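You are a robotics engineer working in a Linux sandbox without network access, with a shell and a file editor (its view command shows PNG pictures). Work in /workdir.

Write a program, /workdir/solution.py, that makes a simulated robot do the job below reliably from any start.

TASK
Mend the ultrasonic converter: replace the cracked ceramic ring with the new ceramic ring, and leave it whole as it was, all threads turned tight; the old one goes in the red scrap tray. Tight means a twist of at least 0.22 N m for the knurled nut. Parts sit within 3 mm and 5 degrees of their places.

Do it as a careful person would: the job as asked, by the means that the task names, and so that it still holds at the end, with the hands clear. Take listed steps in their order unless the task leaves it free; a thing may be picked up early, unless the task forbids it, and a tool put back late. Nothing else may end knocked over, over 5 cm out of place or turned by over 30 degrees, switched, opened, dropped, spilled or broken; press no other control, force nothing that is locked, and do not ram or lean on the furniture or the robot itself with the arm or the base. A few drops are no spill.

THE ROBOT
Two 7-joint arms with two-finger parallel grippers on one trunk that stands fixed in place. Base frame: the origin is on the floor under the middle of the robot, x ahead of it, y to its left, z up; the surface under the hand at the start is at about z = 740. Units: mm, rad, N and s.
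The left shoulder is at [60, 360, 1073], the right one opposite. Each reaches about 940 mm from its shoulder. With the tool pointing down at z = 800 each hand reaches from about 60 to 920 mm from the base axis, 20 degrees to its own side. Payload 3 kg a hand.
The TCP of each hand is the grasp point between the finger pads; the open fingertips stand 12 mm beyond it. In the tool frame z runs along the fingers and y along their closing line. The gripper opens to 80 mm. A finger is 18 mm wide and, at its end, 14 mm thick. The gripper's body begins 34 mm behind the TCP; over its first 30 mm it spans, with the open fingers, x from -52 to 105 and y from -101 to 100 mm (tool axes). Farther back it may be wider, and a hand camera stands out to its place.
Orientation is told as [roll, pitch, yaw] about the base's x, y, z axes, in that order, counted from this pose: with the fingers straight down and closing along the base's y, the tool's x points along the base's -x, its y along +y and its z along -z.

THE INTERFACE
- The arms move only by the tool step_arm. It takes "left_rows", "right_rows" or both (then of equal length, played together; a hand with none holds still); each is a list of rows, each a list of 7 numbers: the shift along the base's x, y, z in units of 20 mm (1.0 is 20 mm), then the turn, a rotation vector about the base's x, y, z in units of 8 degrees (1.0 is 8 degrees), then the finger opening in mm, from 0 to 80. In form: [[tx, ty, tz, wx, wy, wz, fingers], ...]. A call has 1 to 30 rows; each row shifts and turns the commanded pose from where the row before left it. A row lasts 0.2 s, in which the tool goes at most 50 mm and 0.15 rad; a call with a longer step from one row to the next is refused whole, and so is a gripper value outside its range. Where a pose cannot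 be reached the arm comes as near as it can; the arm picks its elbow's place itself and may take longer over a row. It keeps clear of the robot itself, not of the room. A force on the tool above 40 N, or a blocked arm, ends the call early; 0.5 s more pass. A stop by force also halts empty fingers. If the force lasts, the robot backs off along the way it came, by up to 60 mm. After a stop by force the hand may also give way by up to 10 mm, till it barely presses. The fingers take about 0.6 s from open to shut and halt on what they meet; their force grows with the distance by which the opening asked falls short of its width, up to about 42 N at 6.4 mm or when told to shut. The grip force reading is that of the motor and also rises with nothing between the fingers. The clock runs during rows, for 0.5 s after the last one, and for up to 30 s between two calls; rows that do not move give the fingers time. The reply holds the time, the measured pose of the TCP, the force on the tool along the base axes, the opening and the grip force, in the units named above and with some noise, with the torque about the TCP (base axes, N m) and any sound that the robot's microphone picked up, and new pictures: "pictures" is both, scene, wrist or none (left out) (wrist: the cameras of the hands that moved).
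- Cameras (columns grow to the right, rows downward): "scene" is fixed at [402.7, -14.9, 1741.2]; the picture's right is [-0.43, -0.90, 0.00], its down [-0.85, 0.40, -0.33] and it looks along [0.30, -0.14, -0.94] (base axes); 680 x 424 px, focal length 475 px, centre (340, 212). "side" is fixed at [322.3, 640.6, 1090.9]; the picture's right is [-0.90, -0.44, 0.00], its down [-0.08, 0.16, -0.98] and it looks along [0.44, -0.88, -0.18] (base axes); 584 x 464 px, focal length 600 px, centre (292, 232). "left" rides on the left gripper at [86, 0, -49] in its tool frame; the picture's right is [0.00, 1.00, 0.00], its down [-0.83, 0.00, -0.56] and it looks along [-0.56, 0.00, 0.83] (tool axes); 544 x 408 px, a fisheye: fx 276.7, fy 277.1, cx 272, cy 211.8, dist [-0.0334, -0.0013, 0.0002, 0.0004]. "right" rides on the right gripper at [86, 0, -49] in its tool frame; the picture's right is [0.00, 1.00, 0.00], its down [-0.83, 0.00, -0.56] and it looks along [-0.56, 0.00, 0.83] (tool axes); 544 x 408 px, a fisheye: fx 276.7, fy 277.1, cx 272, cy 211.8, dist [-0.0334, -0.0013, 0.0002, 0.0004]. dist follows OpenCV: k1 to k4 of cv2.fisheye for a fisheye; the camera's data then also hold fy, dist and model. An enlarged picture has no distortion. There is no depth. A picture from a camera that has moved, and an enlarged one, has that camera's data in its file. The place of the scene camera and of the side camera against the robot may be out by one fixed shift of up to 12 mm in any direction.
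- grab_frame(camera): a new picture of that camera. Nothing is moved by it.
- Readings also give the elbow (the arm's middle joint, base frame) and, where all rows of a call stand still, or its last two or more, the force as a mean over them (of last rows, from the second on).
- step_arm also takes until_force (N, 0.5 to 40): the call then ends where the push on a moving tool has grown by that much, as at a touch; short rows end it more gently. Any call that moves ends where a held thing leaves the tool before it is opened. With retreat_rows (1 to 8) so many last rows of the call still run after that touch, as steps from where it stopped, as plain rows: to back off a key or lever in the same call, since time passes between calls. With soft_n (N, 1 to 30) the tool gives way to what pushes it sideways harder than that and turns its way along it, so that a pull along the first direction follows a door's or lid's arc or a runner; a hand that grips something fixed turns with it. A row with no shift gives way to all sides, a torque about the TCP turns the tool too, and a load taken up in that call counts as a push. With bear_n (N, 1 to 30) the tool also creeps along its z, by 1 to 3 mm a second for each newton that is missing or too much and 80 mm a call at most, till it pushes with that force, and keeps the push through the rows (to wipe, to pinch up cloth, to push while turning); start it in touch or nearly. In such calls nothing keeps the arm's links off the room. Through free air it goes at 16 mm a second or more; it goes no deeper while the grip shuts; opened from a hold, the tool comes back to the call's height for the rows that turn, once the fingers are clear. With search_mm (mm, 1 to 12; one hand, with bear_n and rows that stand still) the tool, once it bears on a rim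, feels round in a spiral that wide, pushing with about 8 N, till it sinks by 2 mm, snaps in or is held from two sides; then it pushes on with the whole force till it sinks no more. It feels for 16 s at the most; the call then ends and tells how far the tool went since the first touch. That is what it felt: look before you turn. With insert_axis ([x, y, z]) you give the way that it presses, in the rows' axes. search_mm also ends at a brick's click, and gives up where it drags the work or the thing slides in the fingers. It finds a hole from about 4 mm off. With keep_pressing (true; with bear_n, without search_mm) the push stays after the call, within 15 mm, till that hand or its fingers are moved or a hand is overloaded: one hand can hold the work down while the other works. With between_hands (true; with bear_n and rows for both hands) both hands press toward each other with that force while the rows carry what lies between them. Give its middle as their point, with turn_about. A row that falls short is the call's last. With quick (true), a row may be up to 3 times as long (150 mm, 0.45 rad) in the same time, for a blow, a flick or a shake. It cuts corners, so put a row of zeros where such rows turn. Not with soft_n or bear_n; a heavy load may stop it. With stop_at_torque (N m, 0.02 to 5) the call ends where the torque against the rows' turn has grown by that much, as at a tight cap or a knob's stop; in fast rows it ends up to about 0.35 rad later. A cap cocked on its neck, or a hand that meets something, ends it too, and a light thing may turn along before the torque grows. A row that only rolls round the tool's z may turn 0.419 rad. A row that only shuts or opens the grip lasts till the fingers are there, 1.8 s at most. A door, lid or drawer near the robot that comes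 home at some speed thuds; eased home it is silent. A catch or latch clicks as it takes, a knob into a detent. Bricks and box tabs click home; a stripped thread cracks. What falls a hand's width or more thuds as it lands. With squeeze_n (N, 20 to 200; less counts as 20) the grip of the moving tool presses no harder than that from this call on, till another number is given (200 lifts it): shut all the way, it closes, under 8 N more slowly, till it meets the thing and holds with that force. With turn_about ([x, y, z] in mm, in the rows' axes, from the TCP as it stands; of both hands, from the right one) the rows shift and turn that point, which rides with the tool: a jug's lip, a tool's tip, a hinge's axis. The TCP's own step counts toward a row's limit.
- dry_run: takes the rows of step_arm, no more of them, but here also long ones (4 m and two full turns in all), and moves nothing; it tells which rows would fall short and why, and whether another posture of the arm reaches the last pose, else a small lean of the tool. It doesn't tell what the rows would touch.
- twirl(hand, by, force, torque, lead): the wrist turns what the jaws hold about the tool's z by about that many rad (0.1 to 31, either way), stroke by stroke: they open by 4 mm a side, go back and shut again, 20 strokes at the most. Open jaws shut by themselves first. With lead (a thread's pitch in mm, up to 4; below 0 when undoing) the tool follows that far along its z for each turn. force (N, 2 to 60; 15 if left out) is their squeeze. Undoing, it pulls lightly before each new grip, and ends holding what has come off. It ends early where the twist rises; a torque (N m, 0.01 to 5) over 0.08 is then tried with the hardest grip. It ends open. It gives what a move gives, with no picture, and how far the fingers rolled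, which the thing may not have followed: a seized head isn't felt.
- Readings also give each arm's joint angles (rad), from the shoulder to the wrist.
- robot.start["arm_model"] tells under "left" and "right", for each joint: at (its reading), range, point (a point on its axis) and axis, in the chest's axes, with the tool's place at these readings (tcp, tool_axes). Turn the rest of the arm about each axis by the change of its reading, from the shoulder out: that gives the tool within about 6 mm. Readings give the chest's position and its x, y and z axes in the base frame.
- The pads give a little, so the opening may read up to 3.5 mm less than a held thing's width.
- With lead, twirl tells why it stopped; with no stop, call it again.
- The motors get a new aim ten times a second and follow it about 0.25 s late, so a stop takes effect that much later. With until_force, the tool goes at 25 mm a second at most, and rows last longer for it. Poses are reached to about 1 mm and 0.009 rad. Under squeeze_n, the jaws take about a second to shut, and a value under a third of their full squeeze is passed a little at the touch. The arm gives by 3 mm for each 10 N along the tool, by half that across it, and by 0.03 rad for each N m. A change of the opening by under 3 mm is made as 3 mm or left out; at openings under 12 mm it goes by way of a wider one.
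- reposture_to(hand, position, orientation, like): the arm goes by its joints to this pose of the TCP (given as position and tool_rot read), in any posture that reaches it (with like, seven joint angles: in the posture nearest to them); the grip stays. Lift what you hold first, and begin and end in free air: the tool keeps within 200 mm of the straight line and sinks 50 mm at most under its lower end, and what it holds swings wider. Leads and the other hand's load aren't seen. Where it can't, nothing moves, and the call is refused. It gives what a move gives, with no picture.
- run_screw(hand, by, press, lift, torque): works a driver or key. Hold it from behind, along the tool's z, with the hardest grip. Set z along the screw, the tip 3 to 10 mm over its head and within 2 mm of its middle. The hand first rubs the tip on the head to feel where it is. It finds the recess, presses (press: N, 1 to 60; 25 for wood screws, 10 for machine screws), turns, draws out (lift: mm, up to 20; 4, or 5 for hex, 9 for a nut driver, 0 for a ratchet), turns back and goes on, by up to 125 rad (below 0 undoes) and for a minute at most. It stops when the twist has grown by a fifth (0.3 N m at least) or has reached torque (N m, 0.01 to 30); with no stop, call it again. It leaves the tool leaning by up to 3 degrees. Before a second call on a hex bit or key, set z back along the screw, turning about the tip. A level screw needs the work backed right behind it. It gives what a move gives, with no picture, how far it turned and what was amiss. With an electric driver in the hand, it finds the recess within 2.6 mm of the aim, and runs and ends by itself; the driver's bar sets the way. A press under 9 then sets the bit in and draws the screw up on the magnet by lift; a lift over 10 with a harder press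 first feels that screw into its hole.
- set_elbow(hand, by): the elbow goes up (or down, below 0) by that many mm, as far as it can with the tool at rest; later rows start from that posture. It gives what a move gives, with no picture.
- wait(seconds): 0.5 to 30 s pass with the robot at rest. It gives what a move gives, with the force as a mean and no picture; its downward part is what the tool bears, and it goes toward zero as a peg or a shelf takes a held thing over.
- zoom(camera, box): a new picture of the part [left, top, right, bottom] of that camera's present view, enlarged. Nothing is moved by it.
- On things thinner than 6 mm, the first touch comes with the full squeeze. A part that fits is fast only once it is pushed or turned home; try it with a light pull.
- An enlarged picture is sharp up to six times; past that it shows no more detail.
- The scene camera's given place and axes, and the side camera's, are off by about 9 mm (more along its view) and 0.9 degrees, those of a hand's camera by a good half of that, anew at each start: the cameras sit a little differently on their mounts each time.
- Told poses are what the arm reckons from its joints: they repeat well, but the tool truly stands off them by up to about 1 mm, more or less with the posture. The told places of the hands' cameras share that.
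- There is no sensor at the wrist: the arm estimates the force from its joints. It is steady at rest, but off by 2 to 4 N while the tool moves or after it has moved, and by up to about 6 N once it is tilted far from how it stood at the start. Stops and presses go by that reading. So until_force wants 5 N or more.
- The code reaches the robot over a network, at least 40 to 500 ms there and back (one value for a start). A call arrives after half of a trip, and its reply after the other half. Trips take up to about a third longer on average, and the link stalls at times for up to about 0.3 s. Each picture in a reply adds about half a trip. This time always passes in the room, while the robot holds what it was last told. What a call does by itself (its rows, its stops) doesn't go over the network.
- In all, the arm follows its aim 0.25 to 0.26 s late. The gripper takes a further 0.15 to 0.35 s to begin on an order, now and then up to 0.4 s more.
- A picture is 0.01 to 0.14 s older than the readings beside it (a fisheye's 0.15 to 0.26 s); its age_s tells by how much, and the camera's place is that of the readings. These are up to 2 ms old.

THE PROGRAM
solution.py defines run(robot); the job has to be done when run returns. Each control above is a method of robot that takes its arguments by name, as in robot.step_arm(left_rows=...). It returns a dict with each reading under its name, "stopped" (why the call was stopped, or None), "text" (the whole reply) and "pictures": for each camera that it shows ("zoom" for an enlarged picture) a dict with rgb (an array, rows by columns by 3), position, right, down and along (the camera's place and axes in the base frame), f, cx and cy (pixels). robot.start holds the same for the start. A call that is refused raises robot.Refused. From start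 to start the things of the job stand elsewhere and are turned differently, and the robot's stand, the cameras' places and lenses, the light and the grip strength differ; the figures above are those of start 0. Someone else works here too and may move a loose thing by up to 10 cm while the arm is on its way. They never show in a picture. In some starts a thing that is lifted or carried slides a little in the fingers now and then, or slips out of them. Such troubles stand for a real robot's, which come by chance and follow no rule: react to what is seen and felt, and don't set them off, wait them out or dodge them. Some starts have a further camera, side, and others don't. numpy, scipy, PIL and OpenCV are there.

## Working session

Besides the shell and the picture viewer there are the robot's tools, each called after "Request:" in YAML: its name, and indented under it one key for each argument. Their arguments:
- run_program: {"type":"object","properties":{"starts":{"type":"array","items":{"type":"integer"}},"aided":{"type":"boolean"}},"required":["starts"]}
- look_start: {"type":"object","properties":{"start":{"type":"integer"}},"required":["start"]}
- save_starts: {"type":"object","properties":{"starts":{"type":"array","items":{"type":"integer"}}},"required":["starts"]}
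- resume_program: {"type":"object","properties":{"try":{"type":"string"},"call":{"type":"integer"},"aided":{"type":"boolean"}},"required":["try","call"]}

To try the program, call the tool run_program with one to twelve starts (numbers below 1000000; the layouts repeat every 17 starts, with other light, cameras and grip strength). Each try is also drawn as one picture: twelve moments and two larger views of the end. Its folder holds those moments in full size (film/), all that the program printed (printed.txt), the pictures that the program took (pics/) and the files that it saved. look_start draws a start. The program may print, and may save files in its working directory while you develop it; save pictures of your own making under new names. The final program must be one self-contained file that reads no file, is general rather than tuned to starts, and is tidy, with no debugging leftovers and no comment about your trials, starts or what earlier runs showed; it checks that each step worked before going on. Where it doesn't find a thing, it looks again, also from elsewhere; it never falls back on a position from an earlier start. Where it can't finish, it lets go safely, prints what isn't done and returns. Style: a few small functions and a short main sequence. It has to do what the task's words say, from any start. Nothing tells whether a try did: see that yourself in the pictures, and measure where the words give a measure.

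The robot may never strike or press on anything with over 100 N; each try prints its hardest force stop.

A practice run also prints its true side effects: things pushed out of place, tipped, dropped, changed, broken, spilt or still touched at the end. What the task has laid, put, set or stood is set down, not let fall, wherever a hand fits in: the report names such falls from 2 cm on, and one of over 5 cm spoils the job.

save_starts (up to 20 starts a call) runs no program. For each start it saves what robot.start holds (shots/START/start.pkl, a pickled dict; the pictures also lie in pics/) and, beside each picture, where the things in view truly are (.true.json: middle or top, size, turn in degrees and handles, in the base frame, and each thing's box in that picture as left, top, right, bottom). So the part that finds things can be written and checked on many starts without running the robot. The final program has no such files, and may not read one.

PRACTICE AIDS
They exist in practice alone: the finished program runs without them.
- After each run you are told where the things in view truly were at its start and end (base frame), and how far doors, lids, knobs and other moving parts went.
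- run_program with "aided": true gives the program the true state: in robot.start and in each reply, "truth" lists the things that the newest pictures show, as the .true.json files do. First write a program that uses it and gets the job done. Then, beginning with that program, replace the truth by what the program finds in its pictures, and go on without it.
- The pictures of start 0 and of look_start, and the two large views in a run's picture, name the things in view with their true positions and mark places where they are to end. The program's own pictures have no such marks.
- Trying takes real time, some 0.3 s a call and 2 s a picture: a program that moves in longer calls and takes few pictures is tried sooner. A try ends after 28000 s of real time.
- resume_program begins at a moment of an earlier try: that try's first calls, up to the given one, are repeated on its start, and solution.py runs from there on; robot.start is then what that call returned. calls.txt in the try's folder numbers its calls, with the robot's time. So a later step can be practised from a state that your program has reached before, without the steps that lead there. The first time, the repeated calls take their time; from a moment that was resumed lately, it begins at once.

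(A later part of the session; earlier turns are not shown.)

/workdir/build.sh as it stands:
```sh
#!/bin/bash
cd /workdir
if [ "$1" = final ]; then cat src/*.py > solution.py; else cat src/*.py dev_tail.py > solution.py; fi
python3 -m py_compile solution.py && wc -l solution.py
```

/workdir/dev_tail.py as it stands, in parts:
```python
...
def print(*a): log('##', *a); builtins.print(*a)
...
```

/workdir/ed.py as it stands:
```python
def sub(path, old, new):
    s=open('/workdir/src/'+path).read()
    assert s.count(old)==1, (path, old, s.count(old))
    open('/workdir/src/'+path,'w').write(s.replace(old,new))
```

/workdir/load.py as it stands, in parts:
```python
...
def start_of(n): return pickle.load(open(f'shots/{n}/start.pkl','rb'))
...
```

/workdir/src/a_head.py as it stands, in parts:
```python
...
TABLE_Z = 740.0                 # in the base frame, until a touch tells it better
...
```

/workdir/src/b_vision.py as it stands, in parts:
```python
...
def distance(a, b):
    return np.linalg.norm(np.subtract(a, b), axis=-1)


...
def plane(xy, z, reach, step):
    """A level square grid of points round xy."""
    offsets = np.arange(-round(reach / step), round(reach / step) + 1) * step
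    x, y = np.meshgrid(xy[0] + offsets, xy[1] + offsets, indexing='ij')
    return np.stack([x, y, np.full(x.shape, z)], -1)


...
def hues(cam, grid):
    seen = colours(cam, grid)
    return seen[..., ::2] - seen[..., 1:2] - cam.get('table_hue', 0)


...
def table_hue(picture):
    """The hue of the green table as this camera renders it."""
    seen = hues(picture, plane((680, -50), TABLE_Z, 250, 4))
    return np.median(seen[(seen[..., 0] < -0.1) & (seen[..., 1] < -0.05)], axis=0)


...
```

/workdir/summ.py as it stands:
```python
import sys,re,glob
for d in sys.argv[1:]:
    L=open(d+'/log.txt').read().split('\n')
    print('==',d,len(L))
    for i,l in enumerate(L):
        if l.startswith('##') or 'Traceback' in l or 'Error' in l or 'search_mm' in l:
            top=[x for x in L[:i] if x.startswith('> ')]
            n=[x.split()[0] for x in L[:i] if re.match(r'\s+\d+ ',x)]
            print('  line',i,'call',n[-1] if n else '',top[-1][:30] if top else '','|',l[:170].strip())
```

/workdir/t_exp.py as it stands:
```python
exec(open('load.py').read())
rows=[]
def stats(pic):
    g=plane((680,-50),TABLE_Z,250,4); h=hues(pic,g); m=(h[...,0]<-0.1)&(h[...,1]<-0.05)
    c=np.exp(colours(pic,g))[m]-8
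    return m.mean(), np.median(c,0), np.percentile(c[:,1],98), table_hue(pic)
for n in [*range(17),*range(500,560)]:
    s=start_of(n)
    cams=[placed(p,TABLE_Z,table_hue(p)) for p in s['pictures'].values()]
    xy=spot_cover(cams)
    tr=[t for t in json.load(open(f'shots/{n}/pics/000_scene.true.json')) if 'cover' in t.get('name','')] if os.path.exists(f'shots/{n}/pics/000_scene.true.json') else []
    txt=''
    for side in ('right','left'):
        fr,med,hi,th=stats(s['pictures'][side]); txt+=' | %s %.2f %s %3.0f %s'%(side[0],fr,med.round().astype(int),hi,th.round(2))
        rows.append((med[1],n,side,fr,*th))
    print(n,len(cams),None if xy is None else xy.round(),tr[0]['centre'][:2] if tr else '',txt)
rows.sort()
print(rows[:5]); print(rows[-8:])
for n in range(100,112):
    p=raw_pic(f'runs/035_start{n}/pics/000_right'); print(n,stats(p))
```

```bash
cd /workdir && head -c 600 shots/500/pics/000_scene.true.json; python3 - <<'EOF'
import re
s=open('t_exp.py').read()
s=s.replace("""for t in json.load(open(f'shots/{n}/pics/000_scene.true.json')) if""","""for t in things(f'shots/{n}/pics/000_scene.true.json') if""")
s=s.replace("rows=[]","""rows=[]
def things(f):
    j=json.load(open(f)); return j if isinstance(j,list) else [v for v in j.values() if isinstance(v,list)][0]""")
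open('t_exp.py','w').write(s)
EOF
python3 t_exp.py
```

```text
{"time_s": 0.0, "things": [{"name": "ceramic ring", "centre": [777.0, 212.0, 744.0], "size": [38.0, 38.0, 8.0], "yaw": 102.0, "tilt": 0, "foot_top_z": [740.0, 748.0], "box": [204, 253, 226, 275]}, {"name": "converter cover", "centre": [770.0, -10.0, 859.0], "size": [58.0, 58.0, 94.0], "yaw": -90.0, "tilt": 0, "foot_top_z": [812.0, 906.0], "box": [277, 139, 316, 184]}, {"name": "red scrap tray", "top": [710.0, -200.0, 744.0], "size": [116.0, 86.0], "yaw": -90.0}, {"name": "scrap tray", "centre": [710.0, -200.0, 755.0], "size": [130.0, 100.0, 30.0], "yaw": -90.0, "tilt": 0, "foot_top_z": [740.0,0 4 [764 -64] [770.0, -60.0]  | r 0.64 [ 94 130 105] 140 [-0.3 -0.2] | l 0.64 [ 96 135 111] 141 [-0.32 -0.18]
1 4 [764 -64] [770.0, -60.0]  | r 0.63 [154 200 158] 208 [-0.25 -0.23] | l 0.65 [131 163 128] 170 [-0.21 -0.23]
2 4 [764 -60] [770.0, -60.0]  | r 0.60 [108 146 115] 151 [-0.28 -0.22] | l 0.60 [119 153 123] 160 [-0.24 -0.21]
3 4 [760   0] [770.0, -10.0]  | r 0.64 [100 141 117] 151 [-0.32 -0.17] | l 0.64 [115 155 129] 163 [-0.28 -0.18]
4 4 [ 772 -156] [770.0, -160.0]  | r 0.71 [111 143 107] 150 [-0.24 -0.28] | l 0.67 [103 137 107] 144 [-0.26 -0.23]
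5 4 [764 -68] [770.0, -60.0]  | r 0.57 [106 146 117] 154 [-0.3 -0.2] | l 0.56 [102 138 111] 145 [-0.28 -0.2 ]
6 4 [764 -64] [770.0, -60.0]  | r 0.63 [127 168 134] 182 [-0.27 -0.22] | l 0.63 [122 152 121] 162 [-0.2  -0.21]
7 4 [764 -12] [770.0, -10.0]  | r 0.56 [106 143 113] 149 [-0.28 -0.22] | l 0.55 [106 139 110] 148 [-0.25 -0.22]
8 4 [772 -48] [770.0, -60.0]  | r 0.64 [129 170 134] 180 [-0.26 -0.22] | l 0.66 [119 158 127] 168 [-0.27 -0.21]
9 4 [772  -8] [770.0, -10.0]  | r 0.57 [ 93 127 103] 139 [-0.29 -0.19] | l 0.57 [ 96 131 108] 141 [-0.29 -0.18]
10 4 [760 -16] [770.0, -10.0]  | r 0.58 [115 153 122] 162 [-0.26 -0.21] | l 0.47 [124 142 104] 154 [-0.12 -0.3 ]
11 4 [760 -68] [770.0, -60.0]  | r 0.57 [ 87 116  89] 125 [-0.26 -0.24] | l 0.60 [ 99 128  98] 134 [-0.24 -0.25]
12 4 [756 -56] [770.0, -60.0]  | r 0.61 [111 142 110] 148 [-0.23 -0.23] | l 0.61 [125 150 115] 157 [-0.17 -0.25]
13 4 [756 -64] [770.0, -60.0]  | r 0.65 [115 155 127] 166 [-0.28 -0.19] | l 0.65 [100 130 105] 135 [-0.24 -0.2 ]
14 4 [764 -56] [770.0, -60.0]  | r 0.65 [102 134 106] 144 [-0.25 -0.22] | l 0.60 [132 168 132] 177 [-0.22 -0.23]
15 4 [764 -60] [770.0, -60.0]  | r 0.61 [108 139 113] 146 [-0.24 -0.19] | l 0.60 [127 166 137] 173 [-0.25 -0.18]
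16 4 [768 -60] [770.0, -60.0]  | r 0.61 [114 150 118] 157 [-0.26 -0.22] | l 0.62 [100 135 111] 142 [-0.28 -0.18]
500 4 [756  -4] [770.0, -10.0]  | r 0.55 [128 165 131] 174 [-0.24 -0.22] | l 0.54 [109 144 116] 151 [-0.26 -0.2 ]
501 4 [764 -64] [770.0, -60.0]  | r 0.66 [105 143 116] 155 [-0.29 -0.19] | l 0.63 [105 140 114] 151 [-0.26 -0.19]
502 4 [768  -8] [770.0, -10.0]  | r 0.61 [117 164 134] 172 [-0.32 -0.19] | l 0.58 [136 177 144] 189 [-0.25 -0.19]
503 4 [756  -8] [770.0, -10.0]  | r 0.59 [109 144 115] 151 [-0.26 -0.21] | l 0.59 [136 174 138] 183 [-0.23 -0.22]
504 4 [776 -68] [770.0, -60.0]  | r 0.57 [133 173 140] 185 [-0.26 -0.2 ] | l 0.60 [149 195 158] 205 [-0.26 -0.2 ]
505 4 [760 -64] [770.0, -60.0]  | r 0.59 [ 78 106  78] 110 [-0.28 -0.28] | l 0.62 [116 152 118] 159 [-0.25 -0.24]
506 4 [776 -68] [770.0, -60.0]  | r 0.64 [ 90 127 103] 135 [-0.32 -0.19] | l 0.65 [ 95 128 104] 135 [-0.28 -0.2 ]
507 4 [752 -64] [770.0, -60.0]  | r 0.65 [112 148 112] 158 [-0.26 -0.26] | l 0.63 [121 158 126] 167 [-0.25 -0.21]
508 4 [776 -52] [770.0, -60.0]  | r 0.58 [ 91 135 111] 143 [-0.37 -0.18] | l 0.61 [ 84 115  90] 122 [-0.29 -0.22]
509 4 [764 -60] [770.0, -60.0]  | r 0.61 [124 162 127] 169 [-0.25 -0.23] | l 0.62 [106 150 126] 157 [-0.33 -0.16]
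510 4 [764 -60] [770.0, -60.0]  | r 0.64 [ 98 133 109] 140 [-0.29 -0.18] | l 0.61 [ 99 132 107] 139 [-0.27 -0.2 ]
511 4 [768 -48] [770.0, -60.0]  | r 0.64 [107 142 112] 148 [-0.27 -0.23] | l 0.63 [109 146 118] 154 [-0.27 -0.2 ]
512 4 [772 -64] [770.0, -60.0]  | r 0.59 [107 149 125] 156 [-0.31 -0.17] | l 0.59 [130 171 138] 180 [-0.26 -0.21]
513 4 [764 -12] [770.0, -10.0]  | r 0.61 [117 155 121] 162 [-0.27 -0.23] | l 0.62 [117 147 114] 152 [-0.21 -0.24]
514 4 [ 760 -148] [770.0, -160.0]  | r 0.69 [119 159 131] 169 [-0.28 -0.18] | l 0.69 [121 154 122] 162 [-0.23 -0.22]
515 4 [764 -64] [770.0, -60.0]  | r 0.57 [110 145 109] 153 [-0.26 -0.27] | l 0.56 [ 98 126  94] 134 [-0.23 -0.27]
516 4 [760 -44] [770.0, -60.0]  | r 0.65 [ 82 112  87] 120 [-0.28 -0.24] | l 0.63 [ 89 123  98] 131 [-0.3  -0.21]
517 4 [764 -20] [770.0, -10.0]  | r 0.56 [ 90 117  91] 125 [-0.25 -0.24] | l 0.56 [ 94 127 100] 141 [-0.27 -0.22]
518 4 [772 -56] [770.0, -60.0]  | r 0.65 [ 93 136 117] 142 [-0.35 -0.14] | l 0.64 [106 149 128] 160 [-0.32 -0.14]
519 4 [752 -12] [770.0, -10.0]  | r 0.60 [ 86 117  92] 124 [-0.28 -0.22] | l 0.56 [ 83 102  76] 113 [-0.19 -0.27]
520 4 [768   0] [770.0, -10.0]  | r 0.58 [ 99 127  97] 134 [-0.23 -0.25] | l 0.58 [119 157 122] 166 [-0.26 -0.23]
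521 4 [768 -64] [770.0, -60.0]  | r 0.57 [104 140 113] 146 [-0.28 -0.2 ] | l 0.58 [ 88 116  93] 123 [-0.26 -0.2 ]
522 4 [760 -60] [770.0, -60.0]  | r 0.59 [116 143 113] 155 [-0.2  -0.23] | l 0.61 [148 185 154] 192 [-0.21 -0.18]
523 4 [760 -60] [770.0, -60.0]  | r 0.63 [101 125  94] 133 [-0.2  -0.27] | l 0.64 [115 148 114] 154 [-0.24 -0.24]
524 4 [772 -48] [770.0, -60.0]  | r 0.63 [124 163 136] 172 [-0.26 -0.17] | l 0.64 [129 163 136] 179 [-0.23 -0.18]
525 4 [772 -68] [770.0, -60.0]  | r 0.57 [119 154 124] 164 [-0.24 -0.2 ] | l 0.60 [138 175 142] 182 [-0.22 -0.19]
526 4 [772 -64] [770.0, -60.0]  | r 0.60 [112 146 114] 153 [-0.25 -0.23] | l 0.64 [117 147 114] 156 [-0.21 -0.24]
527 4 [764 -52] [770.0, -60.0]  | r 0.65 [121 164 129] 169 [-0.29 -0.23] | l 0.64 [143 177 143] 183 [-0.2 -0.2]
528 4 [772 -44] [770.0, -60.0]  | r 0.64 [110 145 116] 153 [-0.26 -0.21] | l 0.64 [118 156 126] 169 [-0.26 -0.2 ]
529 4 [760 -64] [770.0, -60.0]  | r 0.58 [126 155 124] 163 [-0.19 -0.21] | l 0.59 [113 155 131] 163 [-0.3  -0.16]
530 4 [764  -8] [770.0, -10.0]  | r 0.64 [109 140 111] 147 [-0.23 -0.22] | l 0.64 [105 137 110] 145 [-0.24 -0.21]
531 4 [ 760 -156] [770.0, -160.0]  | r 0.71 [ 88 120  92] 128 [-0.29 -0.25] | l 0.67 [104 130  98] 138 [-0.21 -0.27]
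532 4 [764 -48] [770.0, -60.0]  | r 0.56 [111 145 115] 153 [-0.25 -0.22] | l 0.57 [104 142 114] 148 [-0.29 -0.21]
533 4 [760 -60] [770.0, -60.0]  | r 0.62 [116 158 126] 168 [-0.29 -0.21] | l 0.64 [114 157 129] 163 [-0.3  -0.19]
534 4 [764  -8] [770.0, -10.0]  | r 0.57 [124 168 141] 175 [-0.28 -0.17] | l 0.55 [121 162 131] 170 [-0.27 -0.2 ]
535 4 [764 -56] [770.0, -60.0]  | r 0.65 [108 143 112] 152 [-0.26 -0.23] | l 0.66 [140 182 136] 196 [-0.24 -0.27]
536 4 [772  -8] [770.0, -10.0]  | r 0.58 [ 87 113  88] 121 [-0.23 -0.23] | l 0.58 [104 138 116] 147 [-0.27 -0.17]
537 4 [764 -16] [770.0, -10.0]  | r 0.57 [135 174 137] 183 [-0.24 -0.22] | l 0.59 [132 173 137] 182 [-0.25 -0.22]
538 4 [760 -68] [770.0, -60.0]  | r 0.56 [116 152 123] 163 [-0.26 -0.2 ] | l 0.59 [ 93 125 103] 137 [-0.28 -0.18]
539 4 [768 -64] [770.0, -60.0]  | r 0.62 [ 94 129 102] 139 [-0.3  -0.22] | l 0.62 [102 130  99] 137 [-0.22 -0.25]
540 4 [760 -56] [770.0, -60.0]  | r 0.67 [118 168 142] 174 [-0.33 -0.16] | l 0.65 [127 173 145] 183 [-0.3  -0.17]
541 4 [760 -52] [770.0, -60.0]  | r 0.63 [ 97 132 106] 140 [-0.28 -0.21] | l 0.63 [ 96 129 105] 135 [-0.27 -0.19]
542 4 [764 -56] [770.0, -60.0]  | r 0.59 [115 149 117] 160 [-0.25 -0.22] | l 0.60 [103 141 113] 148 [-0.29 -0.21]
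543 4 [764 -68] [770.0, -60.0]  | r 0.62 [110 145 109] 157 [-0.26 -0.27] | l 0.63 [ 87 114  89] 120 [-0.25 -0.23]
544 4 [760 -64] [770.0, -60.0]  | r 0.65 [125 165 135] 178 [-0.26 -0.19] | l 0.65 [124 155 123] 163 [-0.21 -0.22]
545 4 [768 -56] [770.0, -60.0]  | r 0.64 [113 145 114] 155 [-0.24 -0.23] | l 0.64 [115 144 110] 151 [-0.21 -0.25]
546 4 [760 -60] [770.0, -60.0]  | r 0.56 [111 140 114] 147 [-0.22 -0.19] | l 0.60 [ 98 132 107] 140 [-0.27 -0.19]
547 4 [760  -4] [770.0, -10.0]  | r 0.65 [ 95 132 108] 140 [-0.3  -0.18] | l 0.63 [111 144 117] 152 [-0.24 -0.2 ]
548 4 [ 764 -148] [770.0, -160.0]  | r 0.71 [ 87 115  89] 125 [-0.26 -0.23] | l 0.72 [ 89 120  93] 127 [-0.28 -0.23]
549 4 [764 -60] [770.0, -60.0]  | r 0.57 [120 158 133] 166 [-0.26 -0.16] | l 0.56 [110 146 124] 154 [-0.27 -0.15]
550 4 [768 -68] [770.0, -60.0]  | r 0.61 [103 140 111] 151 [-0.28 -0.22] | l 0.62 [112 148 119] 155 [-0.25 -0.2 ]
551 4 [776  -8] [770.0, -10.0]  | r 0.56 [113 148 118] 157 [-0.25 -0.22] | l 0.56 [108 139 111] 149 [-0.23 -0.21]
552 4 [760 -72] [770.0, -60.0]  | r 0.65 [114 148 120] 156 [-0.25 -0.2 ] | l 0.64 [119 151 122] 158 [-0.23 -0.2 ]
553 4 [772 -12] [770.0, -10.0]  | r 0.58 [106 137 109] 145 [-0.24 -0.21] | l 0.58 [100 139 115] 147 [-0.31 -0.17]
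554 4 [756 -12] [770.0, -10.0]  | r 0.57 [106 148 131] 156 [-0.31 -0.11] | l 0.58 [122 153 128] 160 [-0.22 -0.17]
555 4 [776 -60] [770.0, -60.0]  | r 0.57 [103 138 111] 146 [-0.27 -0.2 ] | l 0.56 [108 144 121] 153 [-0.28 -0.17]
556 4 [768 -52] [770.0, -60.0]  | r 0.60 [125 162 129] 172 [-0.24 -0.21] | l 0.62 [130 166 133] 176 [-0.23 -0.21]
557 4 [776 -48] [770.0, -60.0]  | r 0.64 [122 146 108] 158 [-0.17 -0.28] | l 0.65 [107 140 112] 147 [-0.25 -0.21]
558 4 [764 -60] [770.0, -60.0]  | r 0.63 [103 133 101] 140 [-0.24 -0.26] | l 0.62 [120 154 117] 162 [-0.23 -0.25]
559 4 [768 -72] [770.0, -60.0]  | r 0.60 [ 81 109  83] 117 [-0.27 -0.25] | l 0.59 [ 92 121  94] 130 [-0.25 -0.23]
[(np.float32(102.49217), 519, 'left', np.float64(0.561792), np.float32(-0.18597507), np.float32(-0.26969767)), (np.float32(106.010765), 505, 'right', np.float64(0.590016), np.float32(-0.2812581), np.float32(-0.27658844)), (np.float32(108.95216), 559, 'right', np.float64(0.601664), np.float32(-0.26612902), np.float32(-0.24745703)), (np.float32(112.19824), 516, 'right', np.float64(0.65152), np.float32(-0.28189635), np.float32(-0.23732567)), (np.float32(112.87793), 536, 'right', np.float64(0.576704), np.float32(-0.23159313), np.float32(-0.23024702))]
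[(np.float32(173.78078), 537, 'right', np.float64(0.574592), np.float32(-0.23951244), np.float32(-0.22395754)), (np.float32(174.9375), 525, 'left', np.float64(0.602624), np.float32(-0.22301316), np.float32(-0.19477105)), (np.float32(176.5361), 527, 'left', np.float64(0.642432), np.float32(-0.19793415), np.float32(-0.20096207)), (np.float32(177.3594), 502, 'left', np.float64(0.577024), np.float32(-0.24599361), np.float32(-0.19279265)), (np.float32(181.59373), 535, 'left', np.float64(0.660288), np.float32(-0.2390914), np.float32(-0.27027273)), (np.float32(185.07812), 522, 'left', np.float64(0.606784), np.float32(-0.21380424), np.float32(-0.17804861)), (np.float32(195.05276), 504, 'left', np.float64(0.601472), np.float32(-0.25749207), np.float32(-0.20127034)), (np.float32(200.5), 1, 'right', np.float64(0.627264), np.float32(-0.2524519), np.float32(-0.22748327))]
100 (np.float64(0.595264), array([145.06546, 189.625  , 158.6953 ], dtype=float32), np.float32(198.96872), array([-0.25586653, -0.17078638], dtype=float32))
101 (np.float64(0.617728), array([100.218735, 134.56253 , 110.21874 ], dtype=float32), np.float32(139.00003), array([-0.27292752, -0.18478203], dtype=float32))
102 (np.float64(0.66752), array([103.105446, 136.90627 , 109.71873 ], dtype=float32), np.float32(144.15341), array([-0.2651968 , -0.20771289], dtype=float32))
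103 (np.float64(0.670528), array([115.97073, 154.6875 , 123.58592], dtype=float32), np.float32(163.76155), array([-0.270216  , -0.21069431], dtype=float32))
104 (np.float64(0.586432), array([119.125015, 142.1699  , 108.499985], dtype=float32), np.float32(148.40627), array([-0.16520739, -0.25308514], dtype=float32))
105 (np.float64(0.640128), array([119.20997, 160.69775, 139.04684], dtype=float32), np.float32(167.43741), array([-0.28071213, -0.13752866], dtype=float32))
106 (np.float64(0.694848), array([129.00002, 166.375  , 132.40625], dtype=float32), np.float32(177.00002), array([-0.24202871, -0.2165246 ], dtype=float32))
107 (np.float64(0.562944), array([115.46875 , 147.49998 , 115.437485], dtype=float32), np.float32(155.07094), array([-0.22824597, -0.22918916], dtype=float32))
108 (np.float64(0.632192), array([130.27342, 164.7666 , 129.96533], dtype=float32), np.float32(174.74681), array([-0.22223878, -0.22596002], dtype=float32))
109 (np.float64(0.534592), array([ 97.5    , 130.00784, 104.77737], dtype=float32), np.float32(135.54276), array([-0.2657323 , -0.19986582], dtype=float32))
110 (np.float64(0.643968), array([ 89.2998 , 120.     ,  92.96874], dtype=float32), np.float32(126.31038), array([-0.2724111 , -0.23576069], dtype=float32))
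111 (np.float64(0.574272), array([107.99999, 139.84378, 113.64064], dtype=float32), np.float32(146.6841), array([-0.23903084, -0.19249964], dtype=float32))
```

```bash
cd /workdir && cat > /tmp/e2.py <<'EOF'
from ed import sub
sub('b_vision.py', """    return np.median(seen[(seen[..., 0] < -0.1) & (seen[..., 1] < -0.05)], axis=0)""",
"""    return np.median(seen[(seen[..., 0] < 0) & (seen.sum(-1) < -0.25)], axis=0)""")
EOF
PYTHONPATH=. python3 /tmp/e2.py && cat > t_exp2.py <<'EOF'
exec(open('load.py').read())
def old(picture):
    seen = hues(picture, plane((680, -50), TABLE_Z, 250, 4))
    return np.median(seen[(seen[..., 0] < -0.1) & (seen[..., 1] < -0.05)], axis=0)
def ref(picture):
    seen = hues(picture, plane((680, -50), TABLE_Z, 250, 4)).reshape(-1,2)
    h=old(picture)
    for _ in range(5): h=np.median(seen[distance(seen,h)<0.1],0)
    return h
W=[]
for n in [*range(17),*range(500,560)]:
    s=start_of(n)
    for k,p in s['pictures'].items():
        W.append((round(float(distance(table_hue(p),ref(p))),3),round(float(distance(old(p),ref(p))),3),n,k,ref(p).round(2)))
W.sort(key=lambda w:-w[0]); print(*W[:8],sep='\n'); print()
W.sort(key=lambda w:-w[1]); print(*W[:8],sep='\n')
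print(min(w[4].sum() for w in W),max(w[4].sum() for w in W),max(w[4][0] for w in W))
EOF
python3 t_exp2.py; ./build.sh
```

```text
(0.002, 0.002, 5, 'side', array([-0.26, -0.2 ], dtype=float32))
(0.002, 0.002, 502, 'side', array([-0.25, -0.19], dtype=float32))
(0.002, 0.002, 510, 'side', array([-0.22, -0.22], dtype=float32))
(0.002, 0.002, 537, 'side', array([-0.24, -0.22], dtype=float32))
(0.001, 0.0, 0, 'left', array([-0.32, -0.18], dtype=float32))
(0.001, 0.001, 3, 'left', array([-0.28, -0.18], dtype=float32))
(0.001, 0.001, 5, 'right', array([-0.3, -0.2], dtype=float32))
(0.001, 0.001, 5, 'left', array([-0.28, -0.2 ], dtype=float32))

(0.0, 0.049, 556, 'side', array([-0.07, -0.29], dtype=float32))
(0.001, 0.03, 551, 'side', array([-0.1 , -0.22], dtype=float32))
(0.0, 0.022, 13, 'scene', array([-0.08, -0.3 ], dtype=float32))
(0.0, 0.004, 10, 'left', array([-0.12, -0.29], dtype=float32))
(0.002, 0.002, 5, 'side', array([-0.26, -0.2 ], dtype=float32))
(0.002, 0.002, 502, 'side', array([-0.25, -0.19], dtype=float32))
(0.002, 0.002, 510, 'side', array([-0.22, -0.22], dtype=float32))
(0.002, 0.002, 537, 'side', array([-0.24, -0.22], dtype=float32))
-0.56 -0.32 -0.07
1017 solution.py
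```

```bash
cd /workdir && sed -i 's/(seen\[..., 0\] < 0) & (seen.sum(-1) < -0.25)/(seen[..., 0] < 0.05) \& (seen.sum(-1) < -0.2)/' src/b_vision.py && grep -n "seen.sum" src/b_vision.py && python3 t_exp2.py | head -4 && ./build.sh
```

```text
71:    return np.median(seen[(seen[..., 0] < 0.05) & (seen.sum(-1) < -0.2)], axis=0)
(0.002, 0.002, 5, 'side', array([-0.26, -0.2 ], dtype=float32))
(0.002, 0.002, 502, 'side', array([-0.25, -0.19], dtype=float32))
(0.002, 0.0, 505, 'side', array([-0.22, -0.22], dtype=float32))
(0.002, 0.002, 510, 'side', array([-0.22, -0.22], dtype=float32))
1017 solution.py
```

Request:
run_program:
  starts: [1,100,505,559,554,557,508,518,537,522,531,548]

```text
start 1: the program ran to its end; ended at 1189 s after 457 calls; force stops 0; side effects: none; picture: runs/039_start1/film.png
truly, at the start (base frame, mm): ceramic ring middle [776.0, 141.0, 744.0], turned 171.0 degrees; converter cover middle [770.0, -60.0, 859.0], turned -90.0 degrees; red scrap tray top [710.0, -250.0, 744.0], turned -90.0 degrees; scrap tray middle [710.0, -250.0, 755.0], turned -90.0 degrees
truly, at the end (base frame, mm): ceramic ring middle [770.0, -60.0, 832.0], turned 165.0 degrees; converter cover middle [770.0, -60.0, 859.0], turned -90.0 degrees; cracked ceramic ring middle [707.0, -251.0, 748.0], turned -89.0 degrees; red scrap tray top [710.0, -250.0, 744.0], turned -90.0 degrees; scrap tray middle [710.0, -250.0, 755.0], turned -90.0 degrees
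Setback: the cover slipped from the fingers
The converter is mended.

start 100: the program ran to its end; ended at 1133 s after 432 calls; force stops 0; side effects: none; picture: runs/039_start100/film.png
truly, at the start (base frame, mm): ceramic ring middle [692.0, 71.0, 744.0], turned -107.0 degrees; converter cover middle [770.0, -60.0, 859.0], turned -90.0 degrees; red scrap tray top [710.0, -250.0, 744.0], turned -90.0 degrees
truly, at the end (base frame, mm): ceramic ring middle [769.0, -60.0, 832.0], turned -79.0 degrees; converter cover middle [770.0, -60.0, 859.0], turned -90.0 degrees; cracked ceramic ring middle [709.0, -250.0, 748.0], turned -90.0 degrees; red scrap tray top [710.0, -250.0, 744.0], turned -90.0 degrees; scrap tray middle [710.0, -250.0, 755.0], turned -90.0 degrees
Setback: the new ring slipped from the fingers
The converter is mended.

start 505: the program ran to its end; ended at 1270 s after 570 calls; force stops 0; side effects: none; picture: runs/039_start505/film.png
truly, at the start (base frame, mm): ceramic ring middle [664.0, -63.0, 744.0], turned -67.0 degrees; converter cover middle [770.0, -60.0, 859.0], turned -90.0 degrees; red scrap tray top [710.0, -250.0, 744.0], turned -90.0 degrees; scrap tray middle [710.0, -250.0, 755.0], turned -90.0 degrees
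truly, at the end (base frame, mm): ceramic ring middle [770.0, -60.0, 832.0], turned -37.0 degrees; converter cover middle [770.0, -60.0, 859.0], turned -93.0 degrees; cracked ceramic ring middle [708.0, -250.0, 748.0], turned -92.0 degrees; red scrap tray top [710.0, -250.0, 744.0], turned -90.0 degrees; scrap tray middle [710.0, -250.0, 755.0], turned -90.0 degrees
Setback: the electrode came up with the upper ring
Setback: the electrode came up with the upper ring
Setback: the new ring is no longer where it was
The converter is mended.

start 559: the program ran to its end; ended at 1066 s after 431 calls; force stops 0; side effects: none; picture: runs/039_start559/film.png
truly, at the start (base frame, mm): ceramic ring middle [692.0, 71.0, 744.0], turned -107.0 degrees; converter cover middle [770.0, -60.0, 859.0], turned -90.0 degrees; red scrap tray top [710.0, -250.0, 744.0], turned -90.0 degrees
truly, at the end (base frame, mm): ceramic ring middle [771.0, -60.0, 832.0], turned -76.0 degrees; converter cover middle [770.0, -60.0, 859.0], turned -91.0 degrees; cracked ceramic ring middle [709.0, -251.0, 748.0], turned -91.0 degrees; red scrap tray top [710.0, -250.0, 744.0], turned -90.0 degrees; scrap tray middle [710.0, -250.0, 755.0], turned -90.0 degrees
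The converter is mended.

start 554: the program ran to its end; ended at 1077 s after 494 calls; force stops 0; side effects: none; picture: runs/039_start554/film.png
truly, at the start (base frame, mm): ceramic ring middle [743.0, 110.0, 744.0], turned -167.0 degrees; converter cover middle [770.0, -10.0, 859.0], turned -90.0 degrees; red scrap tray top [710.0, -200.0, 744.0], turned -90.0 degrees
truly, at the end (base frame, mm): ceramic ring middle [771.0, -10.0, 832.0], turned -93.0 degrees; converter cover middle [770.0, -10.0, 859.0], turned -90.0 degrees; cracked ceramic ring middle [707.0, -201.0, 748.0], turned -90.0 degrees; red scrap tray top [710.0, -200.0, 744.0], turned -90.0 degrees; scrap tray middle [710.0, -200.0, 755.0], turned -90.0 degrees
Setback: the back block slipped from the fingers
Setback: the new ring is no longer where it was
The converter is mended.

start 557: the program ran to its end; ended at 1071 s after 431 calls; force stops 0; side effects: none; picture: runs/039_start557/film.png
truly, at the start (base frame, mm): ceramic ring middle [672.0, 85.0, 744.0], turned 81.0 degrees; converter cover middle [770.0, -60.0, 859.0], turned -90.0 degrees; red scrap tray top [710.0, -250.0, 744.0], turned -90.0 degrees; scrap tray middle [710.0, -250.0, 755.0], turned -90.0 degrees
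truly, at the end (base frame, mm): ceramic ring middle [770.0, -60.0, 832.0], turned 91.0 degrees; converter cover middle [770.0, -60.0, 859.0], turned -90.0 degrees; cracked ceramic ring middle [708.0, -250.0, 748.0], turned -91.0 degrees; red scrap tray top [710.0, -250.0, 744.0], turned -90.0 degrees; scrap tray middle [710.0, -250.0, 755.0], turned -90.0 degrees
The converter is mended.

start 508: the program ran to its end; ended at 1017 s after 446 calls; force stops 0; side effects: none; picture: runs/039_start508/film.png
truly, at the start (base frame, mm): ceramic ring middle [692.0, 71.0, 744.0], turned -107.0 degrees; converter cover middle [770.0, -60.0, 859.0], turned -90.0 degrees; red scrap tray top [710.0, -250.0, 744.0], turned -90.0 degrees; scrap tray middle [710.0, -250.0, 755.0], turned -90.0 degrees
truly, at the end (base frame, mm): ceramic ring middle [771.0, -60.0, 832.0], turned -77.0 degrees; converter cover middle [770.0, -60.0, 859.0], turned -90.0 degrees; cracked ceramic ring middle [707.0, -250.0, 748.0], turned -91.0 degrees; red scrap tray top [710.0, -250.0, 744.0], turned -90.0 degrees; scrap tray middle [710.0, -250.0, 755.0], turned -90.0 degrees
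Setback: the upper ring is no longer where it was
The converter is mended.

start 518: the program ran to its end; ended at 1050 s after 456 calls; force stops 0; side effects: none; picture: runs/039_start518/film.png
truly, at the start (base frame, mm): ceramic ring middle [766.0, 77.0, 744.0], turned 59.0 degrees; converter cover middle [770.0, -60.0, 859.0], turned -90.0 degrees; red scrap tray top [710.0, -250.0, 744.0], turned -90.0 degrees
truly, at the end (base frame, mm): ceramic ring middle [771.0, -60.0, 832.0], turned 139.0 degrees; converter cover middle [770.0, -60.0, 859.0], turned -90.0 degrees; cracked ceramic ring middle [710.0, -250.0, 748.0], turned -96.0 degrees; red scrap tray top [710.0, -250.0, 744.0], turned -90.0 degrees; scrap tray middle [710.0, -250.0, 755.0], turned -90.0 degrees
The converter is mended.

start 537: the program ran to its end; ended at 1251 s after 474 calls; force stops 0; side effects: none; picture: runs/039_start537/film.png
truly, at the start (base frame, mm): ceramic ring middle [743.0, 110.0, 744.0], turned -167.0 degrees; converter cover middle [770.0, -10.0, 859.0], turned -90.0 degrees; red scrap tray top [710.0, -200.0, 744.0], turned -90.0 degrees; scrap tray middle [710.0, -200.0, 755.0], turned -90.0 degrees
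truly, at the end (base frame, mm): ceramic ring middle [770.0, -10.0, 832.0], turned -56.0 degrees; converter cover middle [770.0, -10.0, 859.0], turned -90.0 degrees; cracked ceramic ring middle [709.0, -200.0, 748.0], turned -89.0 degrees; red scrap tray top [710.0, -200.0, 744.0], turned -90.0 degrees
Setback: the new ring slipped from the fingers
The converter is mended.

start 522: the program ran to its end; ended at 1047 s after 463 calls; force stops 0; side effects: none; picture: runs/039_start522/film.png
truly, at the start (base frame, mm): ceramic ring middle [664.0, -63.0, 744.0], turned -67.0 degrees; converter cover middle [770.0, -60.0, 859.0], turned -90.0 degrees; red scrap tray top [710.0, -250.0, 744.0], turned -90.0 degrees
truly, at the end (base frame, mm): ceramic ring middle [771.0, -60.0, 832.0], turned -87.0 degrees; converter cover middle [770.0, -60.0, 859.0], turned 0.0 degrees; cracked ceramic ring middle [708.0, -251.0, 748.0], turned -90.0 degrees; red scrap tray top [710.0, -250.0, 744.0], turned -90.0 degrees; scrap tray middle [710.0, -250.0, 755.0], turned -90.0 degrees
The converter is mended.

start 531: the program ran to its end; ended at 1013 s after 459 calls; force stops 0; side effects: none; picture: runs/039_start531/film.png
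truly, at the start (base frame, mm): ceramic ring middle [819.0, -30.0, 744.0], turned -139.0 degrees; converter cover middle [770.0, -160.0, 859.0], turned -90.0 degrees; red scrap tray top [710.0, -350.0, 744.0], turned -90.0 degrees
truly, at the end (base frame, mm): ceramic ring middle [770.0, -160.0, 832.0], turned -165.0 degrees; converter cover middle [770.0, -160.0, 859.0], turned -90.0 degrees; cracked ceramic ring middle [708.0, -352.0, 748.0], turned -89.0 degrees; red scrap tray top [710.0, -350.0, 744.0], turned -90.0 degrees; scrap tray middle [710.0, -350.0, 755.0], turned -90.0 degrees
The converter is mended.

start 548: the program ran to its end; ended at 1190 s after 494 calls; force stops 0; side effects: none; picture: runs/039_start548/film.png
truly, at the start (base frame, mm): ceramic ring middle [819.0, -30.0, 744.0], turned -139.0 degrees; converter cover middle [770.0, -160.0, 859.0], turned -90.0 degrees; red scrap tray top [710.0, -350.0, 744.0], turned -90.0 degrees; scrap tray middle [710.0, -350.0, 755.0], turned -90.0 degrees
truly, at the end (base frame, mm): ceramic ring middle [770.0, -160.0, 832.0], turned 167.0 degrees; converter cover middle [770.0, -160.0, 859.0], turned -90.0 degrees; cracked ceramic ring middle [708.0, -349.0, 748.0], turned -90.0 degrees; red scrap tray top [710.0, -350.0, 744.0], turned -90.0 degrees; scrap tray middle [710.0, -350.0, 755.0], turned -90.0 degrees
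Setback: the new ring is no longer where it was
The converter is mended.
```

```bash
cd /workdir && python3 summ.py runs/039_start*
```

```text
== runs/039_start1 789
  line 161 call 105 > put_aside cover | ## Setback: the cover slipped from the fingers
  line 784 call 455 > install cover | ## The converter is mended.
== runs/039_start100 748
  line 432 call 257 > install new ring | ## Setback: the new ring slipped from the fingers
  line 743 call 430 > install cover | ## The converter is mended.
== runs/039_start505 976
  line 289 call 185 > put_aside upper ring | ## Setback: the electrode came up with the upper ring
  line 334 call 217 > put_aside upper ring | ## Setback: the electrode came up with the upper ring
  line 566 call 342 > install new ring | ## Setback: the new ring is no longer where it was
  line 971 call 568 > install cover | ## The converter is mended.
== runs/039_start508 775
  line 517 call 297 > install upper ring | ## Setback: the upper ring is no longer where it was
  line 770 call 444 > install cover | ## The converter is mended.
== runs/039_start518 783
  line 778 call 454 > install cover | ## The converter is mended.
== runs/039_start522 801
  line 796 call 461 > install cover | ## The converter is mended.
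== runs/039_start531 788
  line 783 call 457 > install cover | ## The converter is mended.
== runs/039_start537 819
  line 109 call 75 > find_spare | ## Setback: the new ring slipped from the fingers
  line 814 call 472 > install cover | ## The converter is mended.
== runs/039_start548 854
  line 462 call 273 > install new ring | ## Setback: the new ring is no longer where it was
  line 849 call 492 > install cover | ## The converter is mended.
== runs/039_start554 859
  line 254 call 162 > put_aside back block | ## Setback: the back block slipped from the fingers
  line 467 call 273 > install new ring | ## Setback: the new ring is no longer where it was
  line 854 call 492 > install cover | ## The converter is mended.
== runs/039_start557 742
  line 737 call 429 > install cover | ## The converter is mended.
== runs/039_start559 742
  line 737 call 429 > install cover | ## The converter is mended.
```

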